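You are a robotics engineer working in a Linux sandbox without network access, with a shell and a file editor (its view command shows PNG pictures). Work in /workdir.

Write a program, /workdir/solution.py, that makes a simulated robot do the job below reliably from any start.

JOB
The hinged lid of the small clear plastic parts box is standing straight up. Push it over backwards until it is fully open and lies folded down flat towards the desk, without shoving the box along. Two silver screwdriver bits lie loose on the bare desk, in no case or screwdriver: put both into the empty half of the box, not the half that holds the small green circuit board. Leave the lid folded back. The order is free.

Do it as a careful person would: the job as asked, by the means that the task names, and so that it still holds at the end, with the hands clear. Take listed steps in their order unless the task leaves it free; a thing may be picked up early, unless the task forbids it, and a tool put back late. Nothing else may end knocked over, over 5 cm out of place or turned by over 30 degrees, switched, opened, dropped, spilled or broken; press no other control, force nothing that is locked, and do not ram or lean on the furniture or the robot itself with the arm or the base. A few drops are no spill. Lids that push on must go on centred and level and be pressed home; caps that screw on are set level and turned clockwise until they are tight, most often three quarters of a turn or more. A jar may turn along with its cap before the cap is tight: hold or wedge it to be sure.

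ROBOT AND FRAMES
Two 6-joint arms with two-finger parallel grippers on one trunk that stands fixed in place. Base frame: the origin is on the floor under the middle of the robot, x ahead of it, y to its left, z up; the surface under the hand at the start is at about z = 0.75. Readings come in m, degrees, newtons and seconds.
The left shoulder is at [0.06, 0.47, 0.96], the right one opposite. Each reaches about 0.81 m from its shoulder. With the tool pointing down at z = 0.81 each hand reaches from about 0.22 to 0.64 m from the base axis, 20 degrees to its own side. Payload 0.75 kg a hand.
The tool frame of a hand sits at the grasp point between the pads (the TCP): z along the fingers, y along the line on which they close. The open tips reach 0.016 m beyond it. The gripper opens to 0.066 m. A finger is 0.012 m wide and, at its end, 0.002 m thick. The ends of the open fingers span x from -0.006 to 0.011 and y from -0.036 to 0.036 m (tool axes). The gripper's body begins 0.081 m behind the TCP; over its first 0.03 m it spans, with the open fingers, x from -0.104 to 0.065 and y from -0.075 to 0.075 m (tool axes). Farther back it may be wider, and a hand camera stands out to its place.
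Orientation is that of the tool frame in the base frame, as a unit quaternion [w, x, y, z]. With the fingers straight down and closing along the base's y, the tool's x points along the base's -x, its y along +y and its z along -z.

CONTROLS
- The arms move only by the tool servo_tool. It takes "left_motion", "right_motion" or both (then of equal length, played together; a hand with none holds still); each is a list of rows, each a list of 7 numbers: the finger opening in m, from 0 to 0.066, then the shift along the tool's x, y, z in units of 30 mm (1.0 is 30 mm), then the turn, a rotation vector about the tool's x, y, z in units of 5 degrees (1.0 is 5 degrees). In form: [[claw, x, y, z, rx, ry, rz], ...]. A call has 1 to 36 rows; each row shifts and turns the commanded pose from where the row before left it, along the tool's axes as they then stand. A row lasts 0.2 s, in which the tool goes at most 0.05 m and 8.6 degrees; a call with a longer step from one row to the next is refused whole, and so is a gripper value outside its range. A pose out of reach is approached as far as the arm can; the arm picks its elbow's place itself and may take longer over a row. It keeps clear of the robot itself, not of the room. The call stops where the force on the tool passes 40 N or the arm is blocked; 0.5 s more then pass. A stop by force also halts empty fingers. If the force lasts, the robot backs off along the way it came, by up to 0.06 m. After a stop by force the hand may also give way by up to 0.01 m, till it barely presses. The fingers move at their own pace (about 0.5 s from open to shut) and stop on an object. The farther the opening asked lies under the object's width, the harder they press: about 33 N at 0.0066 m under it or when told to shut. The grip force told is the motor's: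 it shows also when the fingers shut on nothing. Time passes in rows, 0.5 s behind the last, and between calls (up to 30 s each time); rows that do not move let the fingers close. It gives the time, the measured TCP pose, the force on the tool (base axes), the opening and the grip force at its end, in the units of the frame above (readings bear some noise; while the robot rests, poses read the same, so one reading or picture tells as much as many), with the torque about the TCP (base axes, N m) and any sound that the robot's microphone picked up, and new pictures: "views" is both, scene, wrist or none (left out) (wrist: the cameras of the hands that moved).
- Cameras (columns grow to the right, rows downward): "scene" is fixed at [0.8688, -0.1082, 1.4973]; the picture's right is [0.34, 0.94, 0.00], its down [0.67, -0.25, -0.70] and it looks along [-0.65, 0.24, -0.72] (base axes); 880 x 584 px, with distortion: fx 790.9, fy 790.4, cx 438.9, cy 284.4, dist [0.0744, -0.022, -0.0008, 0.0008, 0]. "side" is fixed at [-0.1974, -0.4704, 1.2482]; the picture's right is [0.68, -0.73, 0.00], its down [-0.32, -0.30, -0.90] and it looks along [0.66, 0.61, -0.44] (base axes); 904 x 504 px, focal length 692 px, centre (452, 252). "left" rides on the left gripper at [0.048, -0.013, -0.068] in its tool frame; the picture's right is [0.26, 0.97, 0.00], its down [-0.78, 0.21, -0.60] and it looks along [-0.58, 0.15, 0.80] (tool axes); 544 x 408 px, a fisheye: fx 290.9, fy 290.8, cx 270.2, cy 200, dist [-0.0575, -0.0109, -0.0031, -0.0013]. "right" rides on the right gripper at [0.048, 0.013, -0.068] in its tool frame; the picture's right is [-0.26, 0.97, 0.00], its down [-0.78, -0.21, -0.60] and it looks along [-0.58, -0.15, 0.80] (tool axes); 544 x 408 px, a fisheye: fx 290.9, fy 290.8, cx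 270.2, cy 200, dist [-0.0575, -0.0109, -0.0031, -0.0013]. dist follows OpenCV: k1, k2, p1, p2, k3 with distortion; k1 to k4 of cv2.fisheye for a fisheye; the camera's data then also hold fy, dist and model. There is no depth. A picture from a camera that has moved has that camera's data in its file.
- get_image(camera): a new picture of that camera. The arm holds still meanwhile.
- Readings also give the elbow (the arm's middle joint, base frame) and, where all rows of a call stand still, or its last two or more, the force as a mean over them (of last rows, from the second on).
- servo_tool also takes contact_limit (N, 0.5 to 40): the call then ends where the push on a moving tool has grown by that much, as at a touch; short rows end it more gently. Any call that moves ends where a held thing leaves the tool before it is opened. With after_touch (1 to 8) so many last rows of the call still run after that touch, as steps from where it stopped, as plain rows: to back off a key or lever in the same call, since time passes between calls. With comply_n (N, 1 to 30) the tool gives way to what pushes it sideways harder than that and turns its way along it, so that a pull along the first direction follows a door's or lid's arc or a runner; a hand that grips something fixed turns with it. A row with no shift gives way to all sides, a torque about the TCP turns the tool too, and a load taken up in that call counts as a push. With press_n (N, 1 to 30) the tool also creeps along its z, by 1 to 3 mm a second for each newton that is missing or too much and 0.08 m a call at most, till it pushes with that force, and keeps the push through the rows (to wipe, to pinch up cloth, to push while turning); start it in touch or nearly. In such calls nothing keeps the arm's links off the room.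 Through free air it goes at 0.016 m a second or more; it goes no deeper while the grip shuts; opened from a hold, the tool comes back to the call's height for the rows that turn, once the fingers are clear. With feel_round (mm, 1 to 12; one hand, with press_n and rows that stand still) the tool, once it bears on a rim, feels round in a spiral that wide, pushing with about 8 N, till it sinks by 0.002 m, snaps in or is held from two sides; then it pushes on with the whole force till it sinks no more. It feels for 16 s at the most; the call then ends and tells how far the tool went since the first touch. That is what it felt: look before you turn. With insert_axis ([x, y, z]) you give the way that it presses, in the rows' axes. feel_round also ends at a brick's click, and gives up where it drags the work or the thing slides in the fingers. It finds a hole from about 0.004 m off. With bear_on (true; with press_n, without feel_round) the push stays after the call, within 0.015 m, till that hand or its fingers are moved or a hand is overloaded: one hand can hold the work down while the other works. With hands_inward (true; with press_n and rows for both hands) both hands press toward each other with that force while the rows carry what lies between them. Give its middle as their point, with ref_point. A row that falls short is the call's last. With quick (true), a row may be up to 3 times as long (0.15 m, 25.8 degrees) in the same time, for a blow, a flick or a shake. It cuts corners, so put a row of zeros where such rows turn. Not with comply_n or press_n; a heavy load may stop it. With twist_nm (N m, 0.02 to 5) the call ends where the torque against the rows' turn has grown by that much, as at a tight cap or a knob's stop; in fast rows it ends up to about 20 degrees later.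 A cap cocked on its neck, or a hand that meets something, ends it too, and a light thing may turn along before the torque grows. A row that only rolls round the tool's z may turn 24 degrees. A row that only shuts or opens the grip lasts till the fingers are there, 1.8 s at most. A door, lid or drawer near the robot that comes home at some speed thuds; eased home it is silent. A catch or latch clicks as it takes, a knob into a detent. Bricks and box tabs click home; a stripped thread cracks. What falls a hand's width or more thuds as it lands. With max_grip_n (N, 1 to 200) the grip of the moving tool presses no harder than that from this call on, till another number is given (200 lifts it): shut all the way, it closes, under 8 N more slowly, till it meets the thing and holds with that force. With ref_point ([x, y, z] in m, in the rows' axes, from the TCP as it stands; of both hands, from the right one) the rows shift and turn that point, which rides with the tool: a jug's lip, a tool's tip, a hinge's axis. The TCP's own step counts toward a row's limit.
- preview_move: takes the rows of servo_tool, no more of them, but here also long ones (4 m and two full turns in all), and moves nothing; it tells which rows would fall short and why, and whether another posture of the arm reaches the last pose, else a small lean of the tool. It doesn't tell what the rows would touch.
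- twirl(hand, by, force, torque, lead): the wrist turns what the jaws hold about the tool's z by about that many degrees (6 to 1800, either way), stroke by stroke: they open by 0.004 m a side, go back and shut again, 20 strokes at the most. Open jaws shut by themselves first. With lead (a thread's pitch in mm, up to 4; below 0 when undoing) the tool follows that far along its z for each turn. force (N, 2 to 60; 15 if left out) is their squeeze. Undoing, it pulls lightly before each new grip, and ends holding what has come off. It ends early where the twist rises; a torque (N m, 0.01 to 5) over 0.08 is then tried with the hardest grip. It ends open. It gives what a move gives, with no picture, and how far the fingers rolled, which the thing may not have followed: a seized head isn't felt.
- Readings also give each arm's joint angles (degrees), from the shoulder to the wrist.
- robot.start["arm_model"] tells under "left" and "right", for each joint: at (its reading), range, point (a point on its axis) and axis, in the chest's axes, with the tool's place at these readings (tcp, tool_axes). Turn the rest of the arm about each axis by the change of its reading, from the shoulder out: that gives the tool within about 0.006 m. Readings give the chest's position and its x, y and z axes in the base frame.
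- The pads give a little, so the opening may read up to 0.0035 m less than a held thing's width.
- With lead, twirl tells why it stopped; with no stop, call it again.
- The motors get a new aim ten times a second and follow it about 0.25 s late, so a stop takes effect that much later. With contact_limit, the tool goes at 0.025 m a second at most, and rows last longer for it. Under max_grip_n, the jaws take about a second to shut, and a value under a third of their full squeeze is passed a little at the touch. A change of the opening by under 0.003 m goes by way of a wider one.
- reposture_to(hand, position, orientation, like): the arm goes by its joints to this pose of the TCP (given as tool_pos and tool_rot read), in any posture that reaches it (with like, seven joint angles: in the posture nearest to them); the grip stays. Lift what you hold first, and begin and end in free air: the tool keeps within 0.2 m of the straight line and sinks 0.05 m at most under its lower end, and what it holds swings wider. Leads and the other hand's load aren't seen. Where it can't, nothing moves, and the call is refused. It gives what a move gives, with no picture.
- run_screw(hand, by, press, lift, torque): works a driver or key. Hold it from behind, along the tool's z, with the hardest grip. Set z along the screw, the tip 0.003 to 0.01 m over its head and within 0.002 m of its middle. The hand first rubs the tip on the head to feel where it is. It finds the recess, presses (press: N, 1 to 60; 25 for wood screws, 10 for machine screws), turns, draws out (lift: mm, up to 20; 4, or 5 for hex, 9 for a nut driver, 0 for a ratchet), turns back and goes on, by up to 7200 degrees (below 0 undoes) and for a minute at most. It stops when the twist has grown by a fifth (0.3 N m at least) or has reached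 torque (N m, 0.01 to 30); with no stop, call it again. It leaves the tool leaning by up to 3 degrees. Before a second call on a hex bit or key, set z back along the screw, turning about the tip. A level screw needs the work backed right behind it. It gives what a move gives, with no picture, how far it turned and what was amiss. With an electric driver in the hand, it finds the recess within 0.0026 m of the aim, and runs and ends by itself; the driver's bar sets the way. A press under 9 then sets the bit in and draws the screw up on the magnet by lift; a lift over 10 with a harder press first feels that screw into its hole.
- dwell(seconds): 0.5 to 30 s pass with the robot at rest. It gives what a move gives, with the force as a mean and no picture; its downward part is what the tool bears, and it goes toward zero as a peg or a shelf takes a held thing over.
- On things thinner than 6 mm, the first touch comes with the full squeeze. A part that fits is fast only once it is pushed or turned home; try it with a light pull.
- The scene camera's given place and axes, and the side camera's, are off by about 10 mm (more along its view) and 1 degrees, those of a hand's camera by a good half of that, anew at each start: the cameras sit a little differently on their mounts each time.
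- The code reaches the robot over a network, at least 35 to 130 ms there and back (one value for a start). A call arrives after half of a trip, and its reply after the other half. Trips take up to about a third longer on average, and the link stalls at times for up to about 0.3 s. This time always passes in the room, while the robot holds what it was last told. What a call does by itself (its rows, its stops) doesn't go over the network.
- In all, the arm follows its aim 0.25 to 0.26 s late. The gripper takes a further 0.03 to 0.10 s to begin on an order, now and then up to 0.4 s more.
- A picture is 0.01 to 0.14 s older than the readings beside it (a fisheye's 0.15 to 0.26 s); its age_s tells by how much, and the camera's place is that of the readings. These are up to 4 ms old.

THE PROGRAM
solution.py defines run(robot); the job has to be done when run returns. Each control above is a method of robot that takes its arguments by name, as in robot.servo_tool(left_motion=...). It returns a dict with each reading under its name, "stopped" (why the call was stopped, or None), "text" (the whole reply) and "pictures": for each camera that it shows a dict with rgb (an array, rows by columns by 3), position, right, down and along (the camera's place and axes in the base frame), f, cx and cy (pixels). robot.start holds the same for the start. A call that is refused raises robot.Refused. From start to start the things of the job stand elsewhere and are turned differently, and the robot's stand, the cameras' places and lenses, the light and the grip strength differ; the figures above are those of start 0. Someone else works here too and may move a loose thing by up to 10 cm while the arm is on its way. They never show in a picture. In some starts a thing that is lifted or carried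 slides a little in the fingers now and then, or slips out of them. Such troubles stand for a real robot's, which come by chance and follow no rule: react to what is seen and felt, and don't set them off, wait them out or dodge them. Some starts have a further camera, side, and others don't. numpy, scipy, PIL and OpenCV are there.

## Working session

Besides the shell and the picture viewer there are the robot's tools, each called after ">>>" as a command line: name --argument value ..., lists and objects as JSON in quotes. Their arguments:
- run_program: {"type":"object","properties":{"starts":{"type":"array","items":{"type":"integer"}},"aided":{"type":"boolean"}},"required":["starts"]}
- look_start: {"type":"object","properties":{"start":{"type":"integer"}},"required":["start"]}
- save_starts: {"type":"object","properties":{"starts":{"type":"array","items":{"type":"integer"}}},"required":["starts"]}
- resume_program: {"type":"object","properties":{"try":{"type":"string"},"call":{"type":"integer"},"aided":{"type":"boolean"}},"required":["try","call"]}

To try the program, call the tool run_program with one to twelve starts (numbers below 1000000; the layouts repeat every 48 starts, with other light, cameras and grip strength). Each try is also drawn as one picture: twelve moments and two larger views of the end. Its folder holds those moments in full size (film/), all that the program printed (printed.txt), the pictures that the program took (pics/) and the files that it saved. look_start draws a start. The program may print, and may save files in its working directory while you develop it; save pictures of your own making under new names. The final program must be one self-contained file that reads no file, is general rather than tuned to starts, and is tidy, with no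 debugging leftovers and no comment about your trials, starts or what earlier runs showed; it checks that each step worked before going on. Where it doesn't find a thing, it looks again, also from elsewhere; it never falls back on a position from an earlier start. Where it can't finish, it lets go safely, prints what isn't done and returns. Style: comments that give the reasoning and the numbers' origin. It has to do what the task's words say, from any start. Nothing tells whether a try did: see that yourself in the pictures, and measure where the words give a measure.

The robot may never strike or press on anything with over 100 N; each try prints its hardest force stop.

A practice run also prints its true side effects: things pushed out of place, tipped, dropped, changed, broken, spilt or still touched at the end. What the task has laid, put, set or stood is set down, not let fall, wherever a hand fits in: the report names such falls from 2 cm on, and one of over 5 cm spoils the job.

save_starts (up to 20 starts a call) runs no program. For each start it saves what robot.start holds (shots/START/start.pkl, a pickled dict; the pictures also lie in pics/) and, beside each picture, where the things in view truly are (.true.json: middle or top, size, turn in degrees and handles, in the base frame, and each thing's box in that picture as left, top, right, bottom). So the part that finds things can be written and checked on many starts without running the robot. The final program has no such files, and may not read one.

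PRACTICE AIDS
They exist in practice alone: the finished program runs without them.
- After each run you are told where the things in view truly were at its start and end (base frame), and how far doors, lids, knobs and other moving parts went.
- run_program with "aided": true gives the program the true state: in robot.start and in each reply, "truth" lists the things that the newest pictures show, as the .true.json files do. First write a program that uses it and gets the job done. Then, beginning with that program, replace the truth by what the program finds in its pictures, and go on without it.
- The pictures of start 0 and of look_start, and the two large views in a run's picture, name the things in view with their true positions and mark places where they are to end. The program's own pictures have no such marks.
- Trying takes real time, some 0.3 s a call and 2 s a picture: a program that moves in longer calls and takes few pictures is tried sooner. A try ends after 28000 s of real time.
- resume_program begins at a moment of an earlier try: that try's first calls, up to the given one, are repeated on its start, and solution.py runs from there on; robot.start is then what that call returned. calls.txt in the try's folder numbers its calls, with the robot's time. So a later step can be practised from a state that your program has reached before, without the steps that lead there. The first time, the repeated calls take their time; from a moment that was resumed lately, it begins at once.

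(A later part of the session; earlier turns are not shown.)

>>> run_program --starts '[748070,281850,94441,407740,40769,567331,640670,33220,868370,663579,580764,596741]' --aided false

```text
start 748070: the program ran to its end; ended at 239 s after 173 calls; force stops 0; side effects: none; picture: runs/034_start748070/film.png
truly, at the start (base frame, m): clear parts box lid middle [0.407, -0.112, 0.811], turned to 94.8 degrees (shut 0.0, open 170.0); 1.8 mm flat bit middle [0.349, -0.227, 0.752], turned -60.0 degrees; clear parts box top [0.431, -0.157, 0.752], turned -7.0 degrees; 1.8 mm cross bit middle [0.556, 0.204, 0.752], turned 174.0 degrees; clear parts box middle [0.401, -0.153, 0.761], turned -7.0 degrees; spare motor board middle [0.371, -0.148, 0.755], turned 83.0 degrees; soldering station middle [0.385, -0.35, 0.796], turned 90.0 degrees; rear right second propeller blade middle [0.313, 0.164, 0.8], turned to -0.0 degrees (shut 0.0, open 360.0); temperature dial middle [0.453, -0.33, 0.775], turned to -0.0 degrees (shut -60.0, open 60.0); rear right first propeller blade middle [0.339, 0.198, 0.8], turned to 0.0 degrees (shut 0.0, open 360.0); rear right motor middle [0.312, 0.197, 0.794], turned to 0.0 degrees (shut 0.0, open 360.0); soldering station power button middle [0.444, -0.381, 0.783], slid to -0.0 (shut 0.0, open 0.002); front right second propeller blade middle [0.446, 0.182, 0.821], turned to -0.0 degrees (shut 0.0, open 360.0); rear right drone arm middle [0.323, 0.219, 0.785], turned to 0.0 degrees (shut 0.0, open 100.0); battery door middle [0.341, 0.157, 0.76], turned to -0.0 degrees (shut 75.0, open 0.0); tool roll pocket flap middle [0.377, 0.041, 0.758], turned to -0.0 degrees (shut 150.0, open 0.0)
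truly, at the end (base frame, m): clear parts box lid middle [0.412, -0.078, 0.78], turned to 170.0 degrees (shut 0.0, open 170.0); 1.8 mm flat bit middle [0.444, -0.169, 0.754], turned 173.0 degrees; clear parts box top [0.432, -0.157, 0.752], turned -8.0 degrees; 1.8 mm cross bit middle [0.426, -0.159, 0.754], turned 173.0 degrees; front left second propeller blade middle [0.409, 0.359, 0.821], turned to 0.0 degrees (shut 0.0, open 360.0); front left first propeller blade middle [0.41, 0.369, 0.819], turned to 0.0 degrees (shut 0.0, open 360.0); rear left first propeller blade middle [0.303, 0.352, 0.799], turned to 0.0 degrees (shut 0.0, open 360.0); chipped propeller blade middle [0.283, 0.348, 0.8], turned to -0.0 degrees (shut 0.0, open 360.0); front left motor middle [0.421, 0.388, 0.814], turned to -0.0 degrees (shut 0.0, open 360.0); rear left motor middle [0.292, 0.377, 0.793], turned to 0.0 degrees (shut 0.0, open 360.0); soldering station middle [0.385, -0.35, 0.796], turned 90.0 degrees; rear left drone arm middle [0.307, 0.359, 0.784], turned to 0.0 degrees (shut 0.0, open 100.0); front left drone arm middle [0.417, 0.374, 0.8], turned to 0.0 degrees (shut 0.0, open 100.0); camera drone middle [0.387, 0.294, 0.789], turned -87.0 degrees; 4.8 mm nut driver bit middle [0.302, 0.325, 0.767], turned -89.0 degrees; 5 mm nut driver bit middle [0.301, 0.316, 0.767], turned -89.0 degrees
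truly, parts that move: clear parts box lid turns from 0 (shut) to 170 (open) degrees: 94.8 at the start, 94.8 to 170 on the way, 170 at the end; rear right second propeller blade turns from 0 (shut) to 360 (open) degrees: -0 at the start, -0 to -0 on the way, -0 at the end; temperature dial turns from -60 (shut) to 60 (open) degrees: -0 at the start, -0 to -0 on the way, -0 at the end; rear right first propeller blade turns from 0 (shut) to 360 (open) degrees: 0 at the start, 0 to 0 on the way, 0 at the end; rear right motor turns from 0 (shut) to 360 (open) degrees: 0 at the start, 0 to 0 on the way, 0 at the end; soldering station power button slides from 0 (shut) to 2 (open) mm: -0 at the start, -0 to -0 on the way, -0 at the end; front right second propeller blade turns from 0 (shut) to 360 (open) degrees: -0 at the start, -0 to -0 on the way, -0 at the end; rear right drone arm turns from 0 (shut) to 100 (open) degrees: 0 at the start, 0 to 0 on the way, 0 at the end
Done: the lid lies flat and both bits are in the box.

start 281850: the program ran to its end; ended at 200 s after 143 calls; force stops 0; side effects: none; picture: runs/034_start281850/film.png
truly, at the start (base frame, m): clear parts box lid middle [0.424, 0.061, 0.811], turned to 95.0 degrees (shut 0.0, open 170.0); 1.8 mm flat bit middle [0.349, -0.127, 0.752], turned -60.0 degrees; clear parts box top [0.438, 0.012, 0.752], turned -20.0 degrees; 1.8 mm cross bit middle [0.556, 0.304, 0.752], turned 174.0 degrees; front right second propeller blade middle [0.446, 0.282, 0.821], turned to -0.0 degrees (shut 0.0, open 360.0); front right first propeller blade middle [0.463, 0.32, 0.821], turned to -0.0 degrees (shut 0.0, open 360.0); front right motor middle [0.438, 0.312, 0.815], turned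 to 0.0 degrees (shut 0.0, open 360.0); front right drone arm middle [0.432, 0.326, 0.801], turned to 0.0 degrees (shut 0.0, open 100.0); rear right first propeller blade middle [0.339, 0.298, 0.8], turned to 0.0 degrees (shut 0.0, open 360.0); rear right second propeller blade middle [0.313, 0.264, 0.8], turned to -0.0 degrees (shut 0.0, open 360.0); pry tool middle [0.411, 0.212, 0.771], turned -90.0 degrees; rear right motor middle [0.312, 0.297, 0.794], turned to 0.0 degrees (shut 0.0, open 360.0); drone top cover middle [0.411, 0.263, 0.766], turned 97.0 degrees; rear right drone arm middle [0.323, 0.319, 0.785], turned to 0.0 degrees (shut 0.0, open 100.0); bit extension bar middle [0.474, 0.217, 0.76], turned -61.0 degrees; 3.5 mm hex bit middle [0.505, 0.221, 0.765], turned -61.0 degrees
truly, at the end (base frame, m): clear parts box lid middle [0.435, 0.094, 0.78], turned to 170.0 degrees (shut 0.0, open 170.0); 1.8 mm flat bit middle [0.431, 0.005, 0.754], turned -20.0 degrees; clear parts box top [0.438, 0.012, 0.752], turned -20.0 degrees; 1.8 mm cross bit middle [0.443, 0.011, 0.754], turned -14.0 degrees; soldering station plug middle [0.422, -0.46, 0.835], turned 180.0 degrees; rear right first propeller blade middle [0.339, 0.298, 0.8], turned to 0.0 degrees (shut 0.0, open 360.0); rear right motor middle [0.312, 0.297, 0.794], turned to 0.0 degrees (shut 0.0, open 360.0); rear right drone arm middle [0.323, 0.319, 0.785], turned to -0.0 degrees (shut 0.0, open 100.0); front right motor middle [0.438, 0.313, 0.815], turned to 0.0 degrees (shut 0.0, open 360.0); front left second propeller blade middle [0.409, 0.46, 0.821], turned to 0.0 degrees (shut 0.0, open 360.0); rear right second propeller blade middle [0.313, 0.264, 0.8], turned to -0.0 degrees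 (shut 0.0, open 360.0); camera drone middle [0.387, 0.395, 0.789], turned -87.0 degrees; rear left first propeller blade middle [0.302, 0.452, 0.799], turned to 0.0 degrees (shut 0.0, open 360.0); chipped propeller blade middle [0.283, 0.449, 0.8], turned to -0.0 degrees (shut 0.0, open 360.0); front right drone arm middle [0.432, 0.326, 0.801], turned to 0.0 degrees (shut 0.0, open 100.0); front right first propeller blade middle [0.463, 0.32, 0.821], turned to -0.0 degrees (shut 0.0, open 360.0)
truly, parts that move: clear parts box lid turns from 0 (shut) to 170 (open) degrees: 95 at the start, 95 to 170 on the way, 170 at the end; front right second propeller blade turns from 0 (shut) to 360 (open) degrees: -0 at the start, -0 to -0 on the way, -0 at the end; front right first propeller blade turns from 0 (shut) to 360 (open) degrees: -0 at the start, -0 to -0 on the way, -0 at the end; front right motor turns from 0 (shut) to 360 (open) degrees: 0 at the start, 0 to 0 on the way, 0 at the end; front right drone arm turns from 0 (shut) to 100 (open) degrees: 0 at the start, 0 to 0 on the way, 0 at the end; rear right first propeller blade turns from 0 (shut) to 360 (open) degrees: 0 at the start, 0 to 0 on the way, 0 at the end; rear right second propeller blade turns from 0 (shut) to 360 (open) degrees: -0 at the start, -0 to -0 on the way, -0 at the end; rear right motor turns from 0 (shut) to 360 (open) degrees: 0 at the start, 0 to 0 on the way, 0 at the end
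Done: the lid lies flat and both bits are in the box.

start 94441: the program ran to its end; ended at 198 s after 137 calls; force stops 0; side effects: none; picture: runs/034_start94441/film.png
truly, at the start (base frame, m): clear parts box lid middle [0.456, -0.028, 0.811], turned to 94.8 degrees (shut 0.0, open 170.0); 1.8 mm flat bit middle [0.299, -0.127, 0.752], turned -60.0 degrees; clear parts box top [0.415, -0.058, 0.752], turned -89.0 degrees; 1.8 mm cross bit middle [0.506, 0.304, 0.752], turned 174.0 degrees; soldering station middle [0.335, -0.25, 0.796], turned 90.0 degrees; temperature dial middle [0.403, -0.23, 0.775], turned to -0.0 degrees (shut -60.0, open 60.0); clear parts box middle [0.415, -0.028, 0.761], turned -89.0 degrees; soldering station power button middle [0.395, -0.281, 0.783], slid to -0.0 (shut 0.0, open 0.002); rear right second propeller blade middle [0.263, 0.264, 0.8], turned to -0.0 degrees (shut 0.0, open 360.0); tool roll pocket flap middle [0.327, 0.141, 0.758], turned to -0.0 degrees (shut 150.0, open 0.0); spare motor board middle [0.415, 0.002, 0.755], turned 1.0 degrees; screw of the rear right second propeller blade middle [0.266, 0.29, 0.801], turned -90.0 degrees; pry tool middle [0.361, 0.212, 0.771], turned -90.0 degrees; front right second propeller blade middle [0.396, 0.282, 0.821], turned to -0.0 degrees (shut 0.0, open 360.0); screw of the rear right first propeller blade middle [0.262, 0.298, 0.801], turned -90.0 degrees; rear right first propeller blade middle [0.289, 0.298, 0.8], turned to 0.0 degrees (shut 0.0, open 360.0)
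truly, at the end (base frame, m): clear parts box lid middle [0.491, -0.025, 0.78], turned to 170.0 degrees (shut 0.0, open 170.0); 1.8 mm flat bit middle [0.408, -0.065, 0.754], turned -89.0 degrees; clear parts box top [0.416, -0.056, 0.752], turned -89.0 degrees; 1.8 mm cross bit middle [0.406, -0.052, 0.754], turned -89.0 degrees; soldering station plug middle [0.372, -0.46, 0.835], turned 180.0 degrees; front right motor middle [0.388, 0.312, 0.815], turned to 0.0 degrees (shut 0.0, open 360.0); front right first propeller blade middle [0.413, 0.32, 0.821], turned to -0.0 degrees (shut 0.0, open 360.0); front left second propeller blade middle [0.359, 0.459, 0.821], turned to 0.0 degrees (shut 0.0, open 360.0); front right second propeller blade middle [0.396, 0.282, 0.821], turned to -0.0 degrees (shut 0.0, open 360.0); front right drone arm middle [0.382, 0.326, 0.801], turned to 0.0 degrees (shut 0.0, open 100.0); front left first propeller blade middle [0.36, 0.469, 0.819], turned to 0.0 degrees (shut 0.0, open 360.0); rear right first propeller blade middle [0.289, 0.298, 0.8], turned to 0.0 degrees (shut 0.0, open 360.0); camera drone middle [0.337, 0.394, 0.789], turned -87.0 degrees; drone camera middle [0.401, 0.404, 0.791], turned to 0.0 degrees (shut 0.0, open -85.0); rear right drone arm middle [0.273, 0.319, 0.785], turned to 0.0 degrees (shut 0.0, open 100.0); rear right motor middle [0.262, 0.297, 0.794], turned to 0.0 degrees (shut 0.0, open 360.0)
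truly, parts that move: clear parts box lid turns from 0 (shut) to 170 (open) degrees: 94.8 at the start, 94.8 to 170 on the way, 170 at the end; temperature dial turns from -60 (shut) to 60 (open) degrees: -0 at the start, -0 to -0 on the way, -0 at the end; soldering station power button slides from 0 (shut) to 2 (open) mm: -0 at the start, -0 to -0 on the way, -0 at the end; rear right second propeller blade turns from 0 (shut) to 360 (open) degrees: -0 at the start, -0 to -0 on the way, -0 at the end; tool roll pocket flap turns from 150 (shut) to 0 (open) degrees: -0 at the start, -0 to -0 on the way, -0 at the end; front right second propeller blade turns from 0 (shut) to 360 (open) degrees: -0 at the start, -0 to -0 on the way, -0 at the end; rear right first propeller blade turns from 0 (shut) to 360 (open) degrees: 0 at the start, 0 to 0 on the way, 0 at the end; rear right motor turns from 0 (shut) to 360 (open) degrees: 0 at the start, 0 to 0 on the way, 0 at the end
Done: the lid lies flat and both bits are in the box.

start 407740: the program ran to its end; ended at 205 s after 144 calls; force stops 0; side effects: none; picture: runs/034_start407740/film.png
truly, at the start (base frame, m): clear parts box lid middle [0.285, -0.057, 0.811], turned to 95.0 degrees (shut 0.0, open 170.0); 1.8 mm flat bit middle [0.299, -0.227, 0.752], turned -60.0 degrees; clear parts box top [0.32, -0.095, 0.752], turned 7.0 degrees; 1.8 mm cross bit middle [0.506, 0.204, 0.752], turned 174.0 degrees; front right second propeller blade middle [0.396, 0.182, 0.821], turned to -0.0 degrees (shut 0.0, open 360.0); front right motor middle [0.388, 0.212, 0.815], turned to 0.0 degrees (shut 0.0, open 360.0); rear right second propeller blade middle [0.263, 0.164, 0.8], turned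 to -0.0 degrees (shut 0.0, open 360.0); front right first propeller blade middle [0.413, 0.22, 0.821], turned to -0.0 degrees (shut 0.0, open 360.0); pry tool middle [0.361, 0.112, 0.771], turned -90.0 degrees; rear right first propeller blade middle [0.289, 0.198, 0.8], turned to 0.0 degrees (shut 0.0, open 360.0); front right drone arm middle [0.382, 0.226, 0.801], turned to 0.0 degrees (shut 0.0, open 100.0); rear right motor middle [0.262, 0.197, 0.794], turned to 0.0 degrees (shut 0.0, open 360.0); tool roll pocket flap middle [0.327, 0.041, 0.758], turned to -0.0 degrees (shut 150.0, open 0.0); drone top cover middle [0.361, 0.163, 0.766], turned 97.0 degrees; small bit case middle [0.408, 0.07, 0.757], turned -61.0 degrees; battery door middle [0.291, 0.157, 0.76], turned to -0.0 degrees (shut 75.0, open 0.0)
truly, at the end (base frame, m): clear parts box lid middle [0.277, -0.022, 0.78], turned to 170.0 degrees (shut 0.0, open 170.0); 1.8 mm flat bit middle [0.311, -0.085, 0.754], turned -172.0 degrees; clear parts box top [0.316, -0.094, 0.752], turned 7.0 degrees; 1.8 mm cross bit middle [0.33, -0.107, 0.754], turned -1.0 degrees; front left second propeller blade middle [0.359, 0.359, 0.821], turned to 0.0 degrees (shut 0.0, open 360.0); front left first propeller blade middle [0.36, 0.369, 0.819], turned to 0.0 degrees (shut 0.0, open 360.0); front left motor middle [0.371, 0.388, 0.814], turned to -0.0 degrees (shut 0.0, open 360.0); front left drone arm middle [0.367, 0.374, 0.8], turned to 0.0 degrees (shut 0.0, open 100.0); soldering station middle [0.335, -0.35, 0.796], turned 90.0 degrees; rear left first propeller blade middle [0.253, 0.352, 0.799], turned to 0.0 degrees (shut 0.0, open 360.0); chipped propeller blade middle [0.233, 0.348, 0.8], turned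 to -0.0 degrees (shut 0.0, open 360.0); camera drone middle [0.337, 0.294, 0.789], turned -87.0 degrees; rear left motor middle [0.242, 0.377, 0.793], turned to 0.0 degrees (shut 0.0, open 360.0); rear left drone arm middle [0.257, 0.359, 0.784], turned to 0.0 degrees (shut 0.0, open 100.0); soldering station power button middle [0.394, -0.381, 0.783], slid to -0.0 (shut 0.0, open 0.002); drone camera middle [0.401, 0.304, 0.791], turned to 0.0 degrees (shut 0.0, open -85.0)
truly, parts that move: clear parts box lid turns from 0 (shut) to 170 (open) degrees: 95 at the start, 95 to 170 on the way, 170 at the end; front right second propeller blade turns from 0 (shut) to 360 (open) degrees: -0 at the start, -0 to -0 on the way, -0 at the end; front right motor turns from 0 (shut) to 360 (open) degrees: 0 at the start, 0 to 0 on the way, 0 at the end; rear right second propeller blade turns from 0 (shut) to 360 (open) degrees: -0 at the start, -0 to -0 on the way, -0 at the end; front right first propeller blade turns from 0 (shut) to 360 (open) degrees: -0 at the start, -0 to -0 on the way, -0 at the end; rear right first propeller blade turns from 0 (shut) to 360 (open) degrees: 0 at the start, 0 to 0 on the way, 0 at the end; front right drone arm turns from 0 (shut) to 100 (open) degrees: 0 at the start, 0 to 0 on the way, 0 at the end; rear right motor turns from 0 (shut) to 360 (open) degrees: 0 at the start, 0 to 0 on the way, 0 at the end
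Done: the lid lies flat and both bits are in the box.

start 40769: the program ran to its end; ended at 232 s after 141 calls; force stops 0; side effects: none; picture: runs/034_start40769/film.png
truly, at the start (base frame, m): clear parts box lid middle [0.341, -0.008, 0.811], turned to 95.1 degrees (shut 0.0, open 170.0); 1.8 mm flat bit middle [0.399, -0.127, 0.752], turned -60.0 degrees; clear parts box top [0.374, 0.031, 0.752], turned 104.0 degrees; 1.8 mm cross bit middle [0.606, 0.304, 0.752], turned 174.0 degrees; rear right second propeller blade middle [0.363, 0.264, 0.8], turned to -0.0 degrees (shut 0.0, open 360.0); soldering station middle [0.435, -0.25, 0.796], turned 90.0 degrees; rear right motor middle [0.362, 0.297, 0.794], turned to 0.0 degrees (shut 0.0, open 360.0); rear right first propeller blade middle [0.389, 0.298, 0.8], turned to 0.0 degrees (shut 0.0, open 360.0); tool roll pocket flap middle [0.427, 0.141, 0.758], turned to -0.0 degrees (shut 150.0, open 0.0); spare motor board middle [0.388, -0.028, 0.755], turned -166.0 degrees; battery door middle [0.391, 0.257, 0.76], turned to -0.0 degrees (shut 75.0, open 0.0); pry tool middle [0.461, 0.212, 0.771], turned -90.0 degrees; clear parts box middle [0.382, 0.002, 0.761], turned 104.0 degrees; front right second propeller blade middle [0.496, 0.282, 0.821], turned to -0.0 degrees (shut 0.0, open 360.0); rear right drone arm middle [0.373, 0.319, 0.785], turned to 0.0 degrees (shut 0.0, open 100.0); temperature dial middle [0.503, -0.23, 0.775], turned to -0.0 degrees (shut -60.0, open 60.0)
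truly, at the end (base frame, m): clear parts box lid middle [0.308, -0.018, 0.78], turned to 170.0 degrees (shut 0.0, open 170.0); 1.8 mm flat bit middle [0.361, 0.037, 0.754], turned -67.0 degrees; clear parts box top [0.375, 0.029, 0.752], turned 104.0 degrees; 1.8 mm cross bit middle [0.376, 0.024, 0.754], turned 102.0 degrees; rear right first propeller blade middle [0.389, 0.298, 0.8], turned to 0.0 degrees (shut 0.0, open 360.0); rear right motor middle [0.362, 0.297, 0.794], turned to 0.0 degrees (shut 0.0, open 360.0); chipped propeller blade middle [0.333, 0.448, 0.8], turned to -0.0 degrees (shut 0.0, open 360.0); rear left first propeller blade middle [0.353, 0.452, 0.799], turned to 0.0 degrees (shut 0.0, open 360.0); rear right drone arm middle [0.373, 0.319, 0.785], turned to 0.0 degrees (shut 0.0, open 100.0); rear right second propeller blade middle [0.363, 0.264, 0.8], turned to -0.0 degrees (shut 0.0, open 360.0); 4 mm nut driver bit middle [0.348, 0.372, 0.767], turned -89.0 degrees; soldering station plug middle [0.472, -0.46, 0.835], turned 180.0 degrees; 3.2 mm nut driver bit middle [0.348, 0.363, 0.767], turned -89.0 degrees; 4.5 mm nut driver bit middle [0.35, 0.39, 0.767], turned -89.0 degrees; 3.5 mm nut driver bit middle [0.35, 0.381, 0.767], turned -89.0 degrees; 5.5 mm nut driver bit middle [0.351, 0.398, 0.767], turned -89.0 degrees
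truly, parts that move: clear parts box lid turns from 0 (shut) to 170 (open) degrees: 95.1 at the start, 95.1 to 170 on the way, 170 at the end; rear right second propeller blade turns from 0 (shut) to 360 (open) degrees: -0 at the start, -0 to -0 on the way, -0 at the end; rear right motor turns from 0 (shut) to 360 (open) degrees: 0 at the start, 0 to 0 on the way, 0 at the end; rear right first propeller blade turns from 0 (shut) to 360 (open) degrees: 0 at the start, 0 to 0 on the way, 0 at the end; tool roll pocket flap turns from 150 (shut) to 0 (open) degrees: -0 at the start, -0 to -0 on the way, -0 at the end; battery door turns from 75 (shut) to 0 (open) degrees: -0 at the start, -0 to -0 on the way, -0 at the end; front right second propeller blade turns from 0 (shut) to 360 (open) degrees: -0 at the start, -0 to -0 on the way, -0 at the end; rear right drone arm turns from 0 (shut) to 100 (open) degrees: 0 at the start, 0 to 0 on the way, 0 at the end
Done: the lid lies flat and both bits are in the box.

start 567331: the program ran to its end; ended at 214 s after 151 calls; force stops 0; side effects: none; picture: runs/034_start567331/film.png
truly, at the start (base frame, m): clear parts box lid middle [0.336, -0.013, 0.811], turned to 94.8 degrees (shut 0.0, open 170.0); 1.8 mm flat bit middle [0.299, -0.177, 0.752], turned -60.0 degrees; clear parts box top [0.358, -0.059, 0.752], turned -10.0 degrees; 1.8 mm cross bit middle [0.506, 0.254, 0.752], turned 174.0 degrees; front right second propeller blade middle [0.396, 0.232, 0.821], turned to -0.0 degrees (shut 0.0, open 360.0); clear parts box middle [0.329, -0.053, 0.761], turned -10.0 degrees; rear right second propeller blade middle [0.263, 0.214, 0.8], turned to -0.0 degrees (shut 0.0, open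 360.0); front right motor middle [0.388, 0.262, 0.815], turned to 0.0 degrees (shut 0.0, open 360.0); spare motor board middle [0.298, -0.047, 0.755], turned 80.0 degrees; rear right first propeller blade middle [0.289, 0.248, 0.8], turned to 0.0 degrees (shut 0.0, open 360.0); screw of the rear right second propeller blade middle [0.266, 0.24, 0.801], turned -90.0 degrees; front right first propeller blade middle [0.413, 0.27, 0.821], turned to -0.0 degrees (shut 0.0, open 360.0); pry tool middle [0.361, 0.162, 0.771], turned -90.0 degrees; soldering station middle [0.335, -0.3, 0.796], turned 90.0 degrees; rear right motor middle [0.262, 0.247, 0.794], turned to 0.0 degrees (shut 0.0, open 360.0); front right drone arm middle [0.382, 0.276, 0.801], turned to 0.0 degrees (shut 0.0, open 100.0)
truly, at the end (base frame, m): clear parts box lid middle [0.343, 0.021, 0.78], turned to 170.0 degrees (shut 0.0, open 170.0); 1.8 mm flat bit middle [0.348, -0.068, 0.754], turned -9.0 degrees; clear parts box top [0.359, -0.059, 0.752], turned -10.0 degrees; 1.8 mm cross bit middle [0.366, -0.076, 0.754], turned -9.0 degrees; front left second propeller blade middle [0.359, 0.41, 0.821], turned to 0.0 degrees (shut 0.0, open 360.0); front left first propeller blade middle [0.36, 0.419, 0.819], turned to 0.0 degrees (shut 0.0, open 360.0); front left motor middle [0.371, 0.438, 0.814], turned to -0.0 degrees (shut 0.0, open 360.0); front left drone arm middle [0.367, 0.424, 0.8], turned to 0.0 degrees (shut 0.0, open 100.0); soldering station middle [0.335, -0.3, 0.796], turned 90.0 degrees; camera drone middle [0.337, 0.345, 0.789], turned -87.0 degrees; front right first propeller blade middle [0.413, 0.27, 0.821], turned to -0.0 degrees (shut 0.0, open 360.0); front right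 motor middle [0.388, 0.262, 0.815], turned to 0.0 degrees (shut 0.0, open 360.0); rear left first propeller blade middle [0.252, 0.402, 0.799], turned to 0.0 degrees (shut 0.0, open 360.0); drone camera middle [0.401, 0.354, 0.791], turned to 0.0 degrees (shut 0.0, open -85.0); soldering station plug middle [0.372, -0.51, 0.835], turned -180.0 degrees; front right drone arm middle [0.382, 0.276, 0.801], turned to 0.0 degrees (shut 0.0, open 100.0)
truly, parts that move: clear parts box lid turns from 0 (shut) to 170 (open) degrees: 94.8 at the start, 94.8 to 170 on the way, 170 at the end; front right second propeller blade turns from 0 (shut) to 360 (open) degrees: -0 at the start, -0 to -0 on the way, -0 at the end; rear right second propeller blade turns from 0 (shut) to 360 (open) degrees: -0 at the start, -0 to -0 on the way, -0 at the end; front right motor turns from 0 (shut) to 360 (open) degrees: 0 at the start, 0 to 0 on the way, 0 at the end; rear right first propeller blade turns from 0 (shut) to 360 (open) degrees: 0 at the start, 0 to 0 on the way, 0 at the end; front right first propeller blade turns from 0 (shut) to 360 (open) degrees: -0 at the start, -0 to -0 on the way, -0 at the end; rear right motor turns from 0 (shut) to 360 (open) degrees: 0 at the start, 0 to 0 on the way, 0 at the end; front right drone arm turns from 0 (shut) to 100 (open) degrees: 0 at the start, 0 to 0 on the way, 0 at the end
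Done: the lid lies flat and both bits are in the box.

start 640670: the program ran to its end; ended at 202 s after 137 calls; force stops 0; side effects: none; picture: runs/034_start640670/film.png
truly, at the start (base frame, m): clear parts box lid middle [0.386, -0.039, 0.811], turned to 95.0 degrees (shut 0.0, open 170.0); 1.8 mm flat bit middle [0.399, -0.177, 0.752], turned -60.0 degrees; clear parts box top [0.43, -0.066, 0.752], turned 22.0 degrees; 1.8 mm cross bit middle [0.606, 0.254, 0.752], turned 174.0 degrees; clear parts box middle [0.402, -0.077, 0.761], turned 22.0 degrees; spare motor board middle [0.372, -0.088, 0.755], turned 113.0 degrees; soldering station middle [0.435, -0.3, 0.796], turned 90.0 degrees; temperature dial middle [0.503, -0.28, 0.775], turned to -0.0 degrees (shut -60.0, open 60.0); soldering station power button middle [0.495, -0.331, 0.783], slid to -0.0 (shut 0.0, open 0.002); tool roll pocket flap middle [0.427, 0.091, 0.758], turned to -0.0 degrees (shut 150.0, open 0.0); rear right second propeller blade middle [0.363, 0.214, 0.8], turned to -0.0 degrees (shut 0.0, open 360.0); soldering iron stand middle [0.621, -0.222, 0.777], turned -90.0 degrees; rear right motor middle [0.362, 0.247, 0.794], turned to 0.0 degrees (shut 0.0, open 360.0); soldering iron middle [0.628, -0.223, 0.787], turned -90.0 degrees; rear right first propeller blade middle [0.389, 0.248, 0.8], turned to 0.0 degrees (shut 0.0, open 360.0); soldering iron lead middle [0.648, -0.189, 0.755]
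truly, at the end (base frame, m): clear parts box lid middle [0.373, -0.007, 0.78], turned to 170.0 degrees (shut 0.0, open 170.0); 1.8 mm flat bit middle [0.425, -0.065, 0.754], turned 23.0 degrees; clear parts box top [0.43, -0.066, 0.752], turned 23.0 degrees; 1.8 mm cross bit middle [0.439, -0.069, 0.754], turned 20.0 degrees; chipped propeller blade middle [0.333, 0.398, 0.8], turned to -0.0 degrees (shut 0.0, open 360.0); rear left first propeller blade middle [0.353, 0.402, 0.799], turned to 0.0 degrees (shut 0.0, open 360.0); rear left motor middle [0.342, 0.427, 0.793], turned to 0.0 degrees (shut 0.0, open 360.0); rear left drone arm middle [0.357, 0.409, 0.784], turned to 0.0 degrees (shut 0.0, open 100.0); front left second propeller blade middle [0.459, 0.409, 0.821], turned to 0.0 degrees (shut 0.0, open 360.0); 6 mm nut driver bit middle [0.35, 0.357, 0.767], turned -89.0 degrees; 5 mm nut driver bit middle [0.351, 0.366, 0.767], turned -89.0 degrees; front left first propeller blade middle [0.46, 0.419, 0.819], turned to 0.0 degrees (shut 0.0, open 360.0); 4.8 mm nut driver bit middle [0.352, 0.375, 0.767], turned -89.0 degrees; camera drone middle [0.437, 0.344, 0.789], turned -87.0 degrees; 3.2 mm nut driver bit middle [0.348, 0.313, 0.767], turned -89.0 degrees; rear right first propeller blade middle [0.389, 0.248, 0.8], turned to 0.0 degrees (shut 0.0, open 360.0)
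truly, parts that move: clear parts box lid turns from 0 (shut) to 170 (open) degrees: 95 at the start, 95 to 170 on the way, 170 at the end; temperature dial turns from -60 (shut) to 60 (open) degrees: -0 at the start, -0 to -0 on the way, -0 at the end; soldering station power button slides from 0 (shut) to 2 (open) mm: -0 at the start, -0 to -0 on the way, -0 at the end; tool roll pocket flap turns from 150 (shut) to 0 (open) degrees: -0 at the start, -0 to -0 on the way, -0 at the end; rear right second propeller blade turns from 0 (shut) to 360 (open) degrees: -0 at the start, -0 to -0 on the way, -0 at the end; rear right motor turns from 0 (shut) to 360 (open) degrees: 0 at the start, 0 to 0 on the way, 0 at the end; rear right first propeller blade turns from 0 (shut) to 360 (open) degrees: 0 at the start, 0 to 0 on the way, 0 at the end; rear right drone arm turns from 0 (shut) to 100 (open) degrees: 0 at the start, 0 to 0 on the way, 0 at the end
Done: the lid lies flat and both bits are in the box.

start 33220: the program ran to its end; ended at 250 s after 179 calls; force stops 0; side effects: none; picture: runs/034_start33220/film.png
truly, at the start (base frame, m): clear parts box lid middle [0.265, -0.135, 0.811], turned to 95.1 degrees (shut 0.0, open 170.0); 1.8 mm flat bit middle [0.299, -0.227, 0.752], turned -60.0 degrees; clear parts box top [0.27, -0.084, 0.752], turned 139.0 degrees; 1.8 mm cross bit middle [0.506, 0.204, 0.752], turned 174.0 degrees; soldering station power button middle [0.394, -0.381, 0.783], slid to -0.0 (shut 0.0, open 0.002); soldering station middle [0.335, -0.35, 0.796], turned 90.0 degrees; temperature dial middle [0.403, -0.33, 0.775], turned to -0.0 degrees (shut -60.0, open 60.0); fume fan plug middle [0.468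, -0.56, 0.835], turned 180.0 degrees; rear right second propeller blade middle [0.263, 0.164, 0.8], turned to -0.0 degrees (shut 0.0, open 360.0); soldering station plug middle [0.372, -0.56, 0.835], turned 180.0 degrees; tool roll pocket flap middle [0.327, 0.041, 0.758], turned to -0.0 degrees (shut 150.0, open 0.0); brass wool pot middle [0.512, -0.39, 0.767], turned -90.0 degrees; soldering iron middle [0.528, -0.273, 0.787], turned -90.0 degrees; front right second propeller blade middle [0.396, 0.182, 0.821], turned to -0.0 degrees (shut 0.0, open 360.0); pry tool middle [0.361, 0.112, 0.771], turned -90.0 degrees; rear right first propeller blade middle [0.289, 0.198, 0.8], turned to 0.0 degrees (shut 0.0, open 360.0)
truly, at the end (base frame, m): clear parts box lid middle [0.243, -0.159, 0.78], turned to 170.0 degrees (shut 0.0, open 170.0); 1.8 mm flat bit middle [0.241, -0.073, 0.754], turned -41.0 degrees; clear parts box top [0.271, -0.082, 0.752], turned 139.0 degrees; 1.8 mm cross bit middle [0.266, -0.103, 0.754], turned 150.0 degrees; front left second propeller blade middle [0.359, 0.359, 0.821], turned to 0.0 degrees (shut 0.0, open 360.0); front left first propeller blade middle [0.36, 0.369, 0.819], turned to 0.0 degrees (shut 0.0, open 360.0); front left motor middle [0.371, 0.388, 0.814], turned to -0.0 degrees (shut 0.0, open 360.0); front left drone arm middle [0.367, 0.374, 0.8], turned to 0.0 degrees (shut 0.0, open 100.0); soldering station middle [0.335, -0.35, 0.796], turned 90.0 degrees; rear left first propeller blade middle [0.253, 0.352, 0.799], turned to 0.0 degrees (shut 0.0, open 360.0); camera drone middle [0.337, 0.294, 0.789], turned -87.0 degrees; chipped propeller blade middle [0.233, 0.348, 0.8], turned to -0.0 degrees (shut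 0.0, open 360.0); soldering station power button middle [0.394, -0.381, 0.783], slid to -0.0 (shut 0.0, open 0.002); drone camera middle [0.401, 0.304, 0.791], turned to 0.0 degrees (shut 0.0, open -85.0); rear left motor middle [0.242, 0.377, 0.793], turned to 0.0 degrees (shut 0.0, open 360.0); rear left drone arm middle [0.257, 0.359, 0.784], turned to 0.0 degrees (shut 0.0, open 100.0)
truly, parts that move: clear parts box lid turns from 0 (shut) to 170 (open) degrees: 95.1 at the start, 95.1 to 170 on the way, 170 at the end; soldering station power button slides from 0 (shut) to 2 (open) mm: -0 at the start, -0 to -0 on the way, -0 at the end; temperature dial turns from -60 (shut) to 60 (open) degrees: -0 at the start, -0 to -0 on the way, -0 at the end; rear right second propeller blade turns from 0 (shut) to 360 (open) degrees: -0 at the start, -0 to -0 on the way, -0 at the end; tool roll pocket flap turns from 150 (shut) to 0 (open) degrees: -0 at the start, -0 to -0 on the way, -0 at the end; front right second propeller blade turns from 0 (shut) to 360 (open) degrees: -0 at the start, -0 to -0 on the way, -0 at the end; rear right first propeller blade turns from 0 (shut) to 360 (open) degrees: 0 at the start, 0 to 0 on the way, 0 at the end; chipped propeller blade turns from 0 (shut) to 360 (open) degrees: -0 at the start, -0 to -0 on the way, -0 at the end
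Done: the lid lies flat and both bits are in the box.

start 868370: the program ran to its end; ended at 335 s after 218 calls; force stops 0; side effects: none; picture: runs/034_start868370/film.png
truly, at the start (base frame, m): clear parts box lid middle [0.348, -0.087, 0.811], turned to 94.8 degrees (shut 0.0, open 170.0); 1.8 mm flat bit middle [0.299, -0.177, 0.752], turned -60.0 degrees; clear parts box top [0.304, -0.06, 0.752], turned -158.0 degrees; 1.8 mm cross bit middle [0.506, 0.254, 0.752], turned 174.0 degrees; tool roll pocket flap middle [0.327, 0.091, 0.758], turned to -0.0 degrees (shut 150.0, open 0.0); pry tool middle [0.361, 0.162, 0.771], turned -90.0 degrees; small bit case middle [0.408, 0.12, 0.757], turned -61.0 degrees; 3.2 mm hex bit middle [0.443, 0.104, 0.765], turned -61.0 degrees; 3.9 mm flat bit middle [0.452, 0.109, 0.765], turned -61.0 degrees; 3.7 mm flat bit middle [0.449, 0.114, 0.765], turned -61.0 degrees; front right second propeller blade middle [0.396, 0.232, 0.821], turned to -0.0 degrees (shut 0.0, open 360.0); 3.2 mm star bit middle [0.445, 0.12, 0.765], turned -61.0 degrees; 4 mm cross bit middle [0.455, 0.103, 0.765], turned -61.0 degrees; 3.1 mm star bit middle [0.442, 0.126, 0.765], turned -61.0 degrees; 2.7 mm hex bit middle [0.439, 0.132, 0.765], turned -61.0 degrees; spare motor board middle [0.361, -0.038, 0.755], turned -68.0 degrees
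truly, at the end (base frame, m): clear parts box lid middle [0.361, -0.12, 0.78], turned to 170.0 degrees (shut 0.0, open 170.0); 1.8 mm flat bit middle [0.317, -0.074, 0.754], turned 24.0 degrees; clear parts box top [0.304, -0.061, 0.752], turned -157.0 degrees; 1.8 mm cross bit middle [0.3, -0.075, 0.754], turned 24.0 degrees; front left second propeller blade middle [0.359, 0.409, 0.821], turned to 0.0 degrees (shut 0.0, open 360.0); front left first propeller blade middle [0.36, 0.419, 0.819], turned to 0.0 degrees (shut 0.0, open 360.0); front left motor middle [0.371, 0.438, 0.814], turned to -0.0 degrees (shut 0.0, open 360.0); front left drone arm middle [0.367, 0.424, 0.8], turned to 0.0 degrees (shut 0.0, open 100.0); camera drone middle [0.337, 0.344, 0.789], turned -87.0 degrees; soldering station middle [0.335, -0.3, 0.796], turned 90.0 degrees; rear left first propeller blade middle [0.253, 0.402, 0.799], turned to 0.0 degrees (shut 0.0, open 360.0); front right first propeller blade middle [0.413, 0.27, 0.821], turned to -0.0 degrees (shut 0.0, open 360.0); front right motor middle [0.388, 0.262, 0.815], turned to 0.0 degrees (shut 0.0, open 360.0); soldering station plug middle [0.372, -0.51, 0.835], turned 180.0 degrees; drone camera middle [0.401, 0.354, 0.791], turned to 0.0 degrees (shut 0.0, open -85.0); front right drone arm middle [0.382, 0.276, 0.801], turned to 0.0 degrees (shut 0.0, open 100.0)
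truly, parts that move: clear parts box lid turns from 0 (shut) to 170 (open) degrees: 94.8 at the start, 63.2 to 170 on the way, 170 at the end; tool roll pocket flap turns from 150 (shut) to 0 (open) degrees: -0 at the start, -0 to -0 on the way, -0 at the end; front right second propeller blade turns from 0 (shut) to 360 (open) degrees: -0 at the start, -0 to -0 on the way, -0 at the end; soldering station power button slides from 0 (shut) to 2 (open) mm: -0 at the start, -0 to -0 on the way, -0 at the end; rear right first propeller blade turns from 0 (shut) to 360 (open) degrees: 0 at the start, 0 to 0 on the way, 0 at the end; rear right motor turns from 0 (shut) to 360 (open) degrees: 0 at the start, 0 to 0 on the way, 0 at the end; rear right drone arm turns from 0 (shut) to 100 (open) degrees: 0 at the start, 0 to 0 on the way, 0 at the end; rear right second propeller blade turns from 0 (shut) to 360 (open) degrees: -0 at the start, -0 to -0 on the way, -0 at the end
Done: the lid lies flat and both bits are in the box.

start 663579: the program ran to its end; ended at 204 s after 140 calls; force stops 0; side effects: none; picture: runs/034_start663579/film.png
truly, at the start (base frame, m): clear parts box lid middle [0.392, 0.049, 0.811], turned to 94.8 degrees (shut 0.0, open 170.0); 1.8 mm flat bit middle [0.349, -0.127, 0.752], turned -60.0 degrees; clear parts box top [0.399, -0.002, 0.752], turned -28.0 degrees; 1.8 mm cross bit middle [0.556, 0.304, 0.752], turned 174.0 degrees; clear parts box middle [0.373, 0.012, 0.761], turned -28.0 degrees; spare motor board middle [0.346, 0.028, 0.755], turned 62.0 degrees; soldering station middle [0.385, -0.25, 0.796], turned 90.0 degrees; rear right second propeller blade middle [0.313, 0.264, 0.8],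 turned to -0.0 degrees (shut 0.0, open 360.0); front right second propeller blade middle [0.446, 0.282, 0.821], turned to -0.0 degrees (shut 0.0, open 360.0); screw of the rear right second propeller blade middle [0.316, 0.29, 0.801], turned -90.0 degrees; rear right first propeller blade middle [0.339, 0.298, 0.8], turned to 0.0 degrees (shut 0.0, open 360.0); temperature dial middle [0.453, -0.23, 0.775], turned to -0.0 degrees (shut -60.0, open 60.0); tool roll pocket flap middle [0.377, 0.141, 0.758], turned to -0.0 degrees (shut 150.0, open 0.0); front right motor middle [0.438, 0.312, 0.815], turned to 0.0 degrees (shut 0.0, open 360.0); rear right motor middle [0.312, 0.297, 0.794], turned to 0.0 degrees (shut 0.0, open 360.0); front right first propeller blade middle [0.463, 0.32, 0.821], turned to -0.0 degrees (shut 0.0, open 360.0)
truly, at the end (base frame, m): clear parts box lid middle [0.406, 0.081, 0.78], turned to 170.0 degrees (shut 0.0, open 170.0); 1.8 mm flat bit middle [0.387, 0.0, 0.754], turned -27.0 degrees; clear parts box top [0.397, 0.0, 0.752], turned -28.0 degrees; 1.8 mm cross bit middle [0.404, -0.013, 0.754], turned -29.0 degrees; rear right first propeller blade middle [0.339, 0.298, 0.8], turned to 0.0 degrees (shut 0.0, open 360.0); soldering station plug middle [0.422, -0.46, 0.835], turned 180.0 degrees; front left second propeller blade middle [0.409, 0.46, 0.821], turned to -0.0 degrees (shut 0.0, open 360.0); rear right motor middle [0.312, 0.297, 0.794], turned to 0.0 degrees (shut 0.0, open 360.0); front right motor middle [0.438, 0.312, 0.815], turned to 0.0 degrees (shut 0.0, open 360.0); rear right drone arm middle [0.323, 0.319, 0.785], turned to -0.0 degrees (shut 0.0, open 100.0); camera drone middle [0.387, 0.395, 0.789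], turned -87.0 degrees; rear left first propeller blade middle [0.303, 0.452, 0.799], turned to 0.0 degrees (shut 0.0, open 360.0); front left first propeller blade middle [0.41, 0.469, 0.819], turned to 0.0 degrees (shut 0.0, open 360.0); chipped propeller blade middle [0.283, 0.449, 0.8], turned to -0.0 degrees (shut 0.0, open 360.0); rear right second propeller blade middle [0.312, 0.264, 0.8], turned to -0.0 degrees (shut 0.0, open 360.0); front right drone arm middle [0.432, 0.326, 0.801], turned to 0.0 degrees (shut 0.0, open 100.0)
truly, parts that move: clear parts box lid turns from 0 (shut) to 170 (open) degrees: 94.8 at the start, 94.8 to 170 on the way, 170 at the end; rear right second propeller blade turns from 0 (shut) to 360 (open) degrees: -0 at the start, -0 to -0 on the way, -0 at the end; front right second propeller blade turns from 0 (shut) to 360 (open) degrees: -0 at the start, -0 to -0 on the way, -0 at the end; rear right first propeller blade turns from 0 (shut) to 360 (open) degrees: 0 at the start, 0 to 0 on the way, 0 at the end; temperature dial turns from -60 (shut) to 60 (open) degrees: -0 at the start, -0 to -0 on the way, -0 at the end; tool roll pocket flap turns from 150 (shut) to 0 (open) degrees: -0 at the start, -0 to -0 on the way, -0 at the end; front right motor turns from 0 (shut) to 360 (open) degrees: 0 at the start, 0 to 0 on the way, 0 at the end; rear right motor turns from 0 (shut) to 360 (open) degrees: 0 at the start, 0 to 0 on the way, 0 at the end
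Done: the lid lies flat and both bits are in the box.

start 580764: the program ran to its end; ended at 255 s after 180 calls; force stops 0; side effects: none; picture: runs/034_start580764/film.png
truly, at the start (base frame, m): clear parts box lid middle [0.426, 0.015, 0.811], turned to 94.8 degrees (shut 0.0, open 170.0); 1.8 mm flat bit middle [0.349, -0.127, 0.752], turned -60.0 degrees; clear parts box top [0.401, -0.029, 0.752], turned -65.0 degrees; 1.8 mm cross bit middle [0.556, 0.304, 0.752], turned 174.0 degrees; rear right second propeller blade middle [0.313, 0.264, 0.8], turned to -0.0 degrees (shut 0.0, open 360.0); rear right first propeller blade middle [0.339, 0.298, 0.8], turned to 0.0 degrees (shut 0.0, open 360.0); front right second propeller blade middle [0.446, 0.282, 0.821], turned to -0.0 degrees (shut 0.0, open 360.0); rear right motor middle [0.312, 0.297, 0.794], turned to 0.0 degrees (shut 0.0, open 360.0); tool roll pocket flap middle [0.377, 0.141, 0.758], turned to -0.0 degrees (shut 150.0, open 0.0); pry tool middle [0.411, 0.212, 0.771], turned -90.0 degrees; clear parts box middle [0.389, -0.002, 0.761], turned -65.0 degrees; front right motor middle [0.438, 0.312, 0.815], turned to 0.0 degrees (shut 0.0, open 360.0); soldering station middle [0.385, -0.25, 0.796], turned 90.0 degrees; battery door middle [0.341, 0.257, 0.76], turned to -0.0 degrees (shut 75.0, open 0.0); rear right drone arm middle [0.323, 0.319, 0.785], turned to 0.0 degrees (shut 0.0, open 100.0); spare motor board middle [0.377, 0.026, 0.755], turned 25.0 degrees
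truly, at the end (base frame, m): clear parts box lid middle [0.458, 0.03, 0.78], turned to 170.0 degrees (shut 0.0, open 170.0); 1.8 mm flat bit middle [0.393, -0.017, 0.754], turned 115.0 degrees; clear parts box top [0.402, -0.03, 0.752], turned -65.0 degrees; 1.8 mm cross bit middle [0.406, -0.04, 0.754], turned 115.0 degrees; rear right first propeller blade middle [0.339, 0.298, 0.8], turned to 0.0 degrees (shut 0.0, open 360.0); soldering station plug middle [0.422, -0.46, 0.835], turned -180.0 degrees; rear right motor middle [0.312, 0.297, 0.794], turned to 0.0 degrees (shut 0.0, open 360.0); rear right drone arm middle [0.323, 0.319, 0.785], turned to 0.0 degrees (shut 0.0, open 100.0); front right motor middle [0.438, 0.312, 0.815], turned to 0.0 degrees (shut 0.0, open 360.0); rear right second propeller blade middle [0.313, 0.264, 0.8], turned to -0.0 degrees (shut 0.0, open 360.0); front left second propeller blade middle [0.409, 0.46, 0.821], turned to 0.0 degrees (shut 0.0, open 360.0); camera drone middle [0.387, 0.395, 0.789], turned -87.0 degrees; rear left first propeller blade middle [0.302, 0.452, 0.799], turned to 0.0 degrees (shut 0.0, open 360.0); front right drone arm middle [0.432, 0.326, 0.801], turned to 0.0 degrees (shut 0.0, open 100.0); chipped propeller blade middle [0.283, 0.448, 0.8], turned to -0.0 degrees (shut 0.0, open 360.0); front right first propeller blade middle [0.463, 0.32, 0.821], turned to -0.0 degrees (shut 0.0, open 360.0)
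truly, parts that move: clear parts box lid turns from 0 (shut) to 170 (open) degrees: 94.8 at the start, 94.8 to 170 on the way, 170 at the end; rear right second propeller blade turns from 0 (shut) to 360 (open) degrees: -0 at the start, -0 to -0 on the way, -0 at the end; rear right first propeller blade turns from 0 (shut) to 360 (open) degrees: 0 at the start, 0 to 0 on the way, 0 at the end; front right second propeller blade turns from 0 (shut) to 360 (open) degrees: -0 at the start, -0 to -0 on the way, -0 at the end; rear right motor turns from 0 (shut) to 360 (open) degrees: 0 at the start, 0 to 0 on the way, 0 at the end; tool roll pocket flap turns from 150 (shut) to 0 (open) degrees: -0 at the start, -0 to -0 on the way, -0 at the end; front right motor turns from 0 (shut) to 360 (open) degrees: 0 at the start, 0 to 0 on the way, 0 at the end; battery door turns from 75 (shut) to 0 (open) degrees: -0 at the start, -0 to -0 on the way, -0 at the end
Setback: the right arm stopped: stopped in row 2 (right hand): the held thing left the tool; the commanded pose is now the measured one.
Done: the lid lies flat and both bits are in the box.

start 596741: the program ran to its end; ended at 259 s after 176 calls; force stops 0; side effects: none; picture: runs/034_start596741/film.png
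truly, at the start (base frame, m): clear parts box lid middle [0.419, -0.082, 0.811], turned to 94.8 degrees (shut 0.0, open 170.0); 1.8 mm flat bit middle [0.349, -0.177, 0.752], turned -60.0 degrees; clear parts box top [0.388, -0.042, 0.752], turned -178.0 degrees; 1.8 mm cross bit middle [0.556, 0.254, 0.752], turned 174.0 degrees; soldering station middle [0.385, -0.3, 0.796], turned 90.0 degrees; rear right second propeller blade middle [0.313, 0.214, 0.8], turned to -0.0 degrees (shut 0.0, open 360.0); tool roll pocket flap middle [0.377, 0.091, 0.758], turned to -0.0 degrees (shut 150.0, open 0.0); rear right first propeller blade middle [0.339, 0.248, 0.8], turned to 0.0 degrees (shut 0.0, open 360.0); rear right motor middle [0.312, 0.247, 0.794], turned to 0.0 degrees (shut 0.0, open 360.0); pry tool middle [0.411, 0.162, 0.771], turned -90.0 degrees; temperature dial middle [0.453, -0.28, 0.775], turned to -0.0 degrees (shut -60.0, open 60.0); front right second propeller blade middle [0.446, 0.232, 0.821], turned to -0.0 degrees (shut 0.0, open 360.0); clear parts box middle [0.418, -0.041, 0.761], turned -178.0 degrees; battery door middle [0.341, 0.207, 0.76], turned to -0.0 degrees (shut 75.0, open 0.0); soldering station power button middle [0.445, -0.331, 0.783], slid to -0.0 (shut 0.0, open 0.002); rear right drone arm middle [0.323, 0.269, 0.785], turned to 0.0 degrees (shut 0.0, open 100.0)
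truly, at the end (base frame, m): clear parts box lid middle [0.416, -0.117, 0.78], turned to 170.0 degrees (shut 0.0, open 170.0); 1.8 mm flat bit middle [0.395, -0.046, 0.754], turned 4.0 degrees; clear parts box top [0.384, -0.042, 0.752], turned -179.0 degrees; 1.8 mm cross bit middle [0.377, -0.037, 0.754], turned -179.0 degrees; front left second propeller blade middle [0.409, 0.409, 0.821], turned to 0.0 degrees (shut 0.0, open 360.0); front left first propeller blade middle [0.41, 0.419, 0.819], turned to 0.0 degrees (shut 0.0, open 360.0); rear left first propeller blade middle [0.303, 0.402, 0.799], turned to 0.0 degrees (shut 0.0, open 360.0); chipped propeller blade middle [0.283, 0.398, 0.8], turned to -0.0 degrees (shut 0.0, open 360.0); camera drone middle [0.387, 0.344, 0.789], turned -87.0 degrees; front left motor middle [0.421, 0.438, 0.814], turned to -0.0 degrees (shut 0.0, open 360.0); soldering station middle [0.385, -0.3, 0.796], turned 90.0 degrees; rear left motor middle [0.292, 0.427, 0.793], turned to 0.0 degrees (shut 0.0, open 360.0); rear left drone arm middle [0.307, 0.409, 0.784], turned to 0.0 degrees (shut 0.0, open 100.0); front left drone arm middle [0.417, 0.424, 0.8], turned to 0.0 degrees (shut 0.0, open 100.0); rear right first propeller blade middle [0.339, 0.248, 0.8], turned to 0.0 degrees (shut 0.0, open 360.0); 6 mm nut driver bit middle [0.3, 0.357, 0.767], turned -89.0 degrees
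truly, parts that move: clear parts box lid turns from 0 (shut) to 170 (open) degrees: 94.8 at the start, 94.8 to 170 on the way, 170 at the end; rear right second propeller blade turns from 0 (shut) to 360 (open) degrees: -0 at the start, -0 to -0 on the way, -0 at the end; tool roll pocket flap turns from 150 (shut) to 0 (open) degrees: -0 at the start, -0 to -0 on the way, -0 at the end; rear right first propeller blade turns from 0 (shut) to 360 (open) degrees: 0 at the start, 0 to 0 on the way, 0 at the end; rear right motor turns from 0 (shut) to 360 (open) degrees: 0 at the start, 0 to 0 on the way, 0 at the end; temperature dial turns from -60 (shut) to 60 (open) degrees: -0 at the start, -0 to -0 on the way, -0 at the end; front right second propeller blade turns from 0 (shut) to 360 (open) degrees: -0 at the start, -0 to -0 on the way, -0 at the end; battery door turns from 75 (shut) to 0 (open) degrees: -0 at the start, -0 to -0 on the way, -0 at the end
Done: the lid lies flat and both bits are in the box.
```

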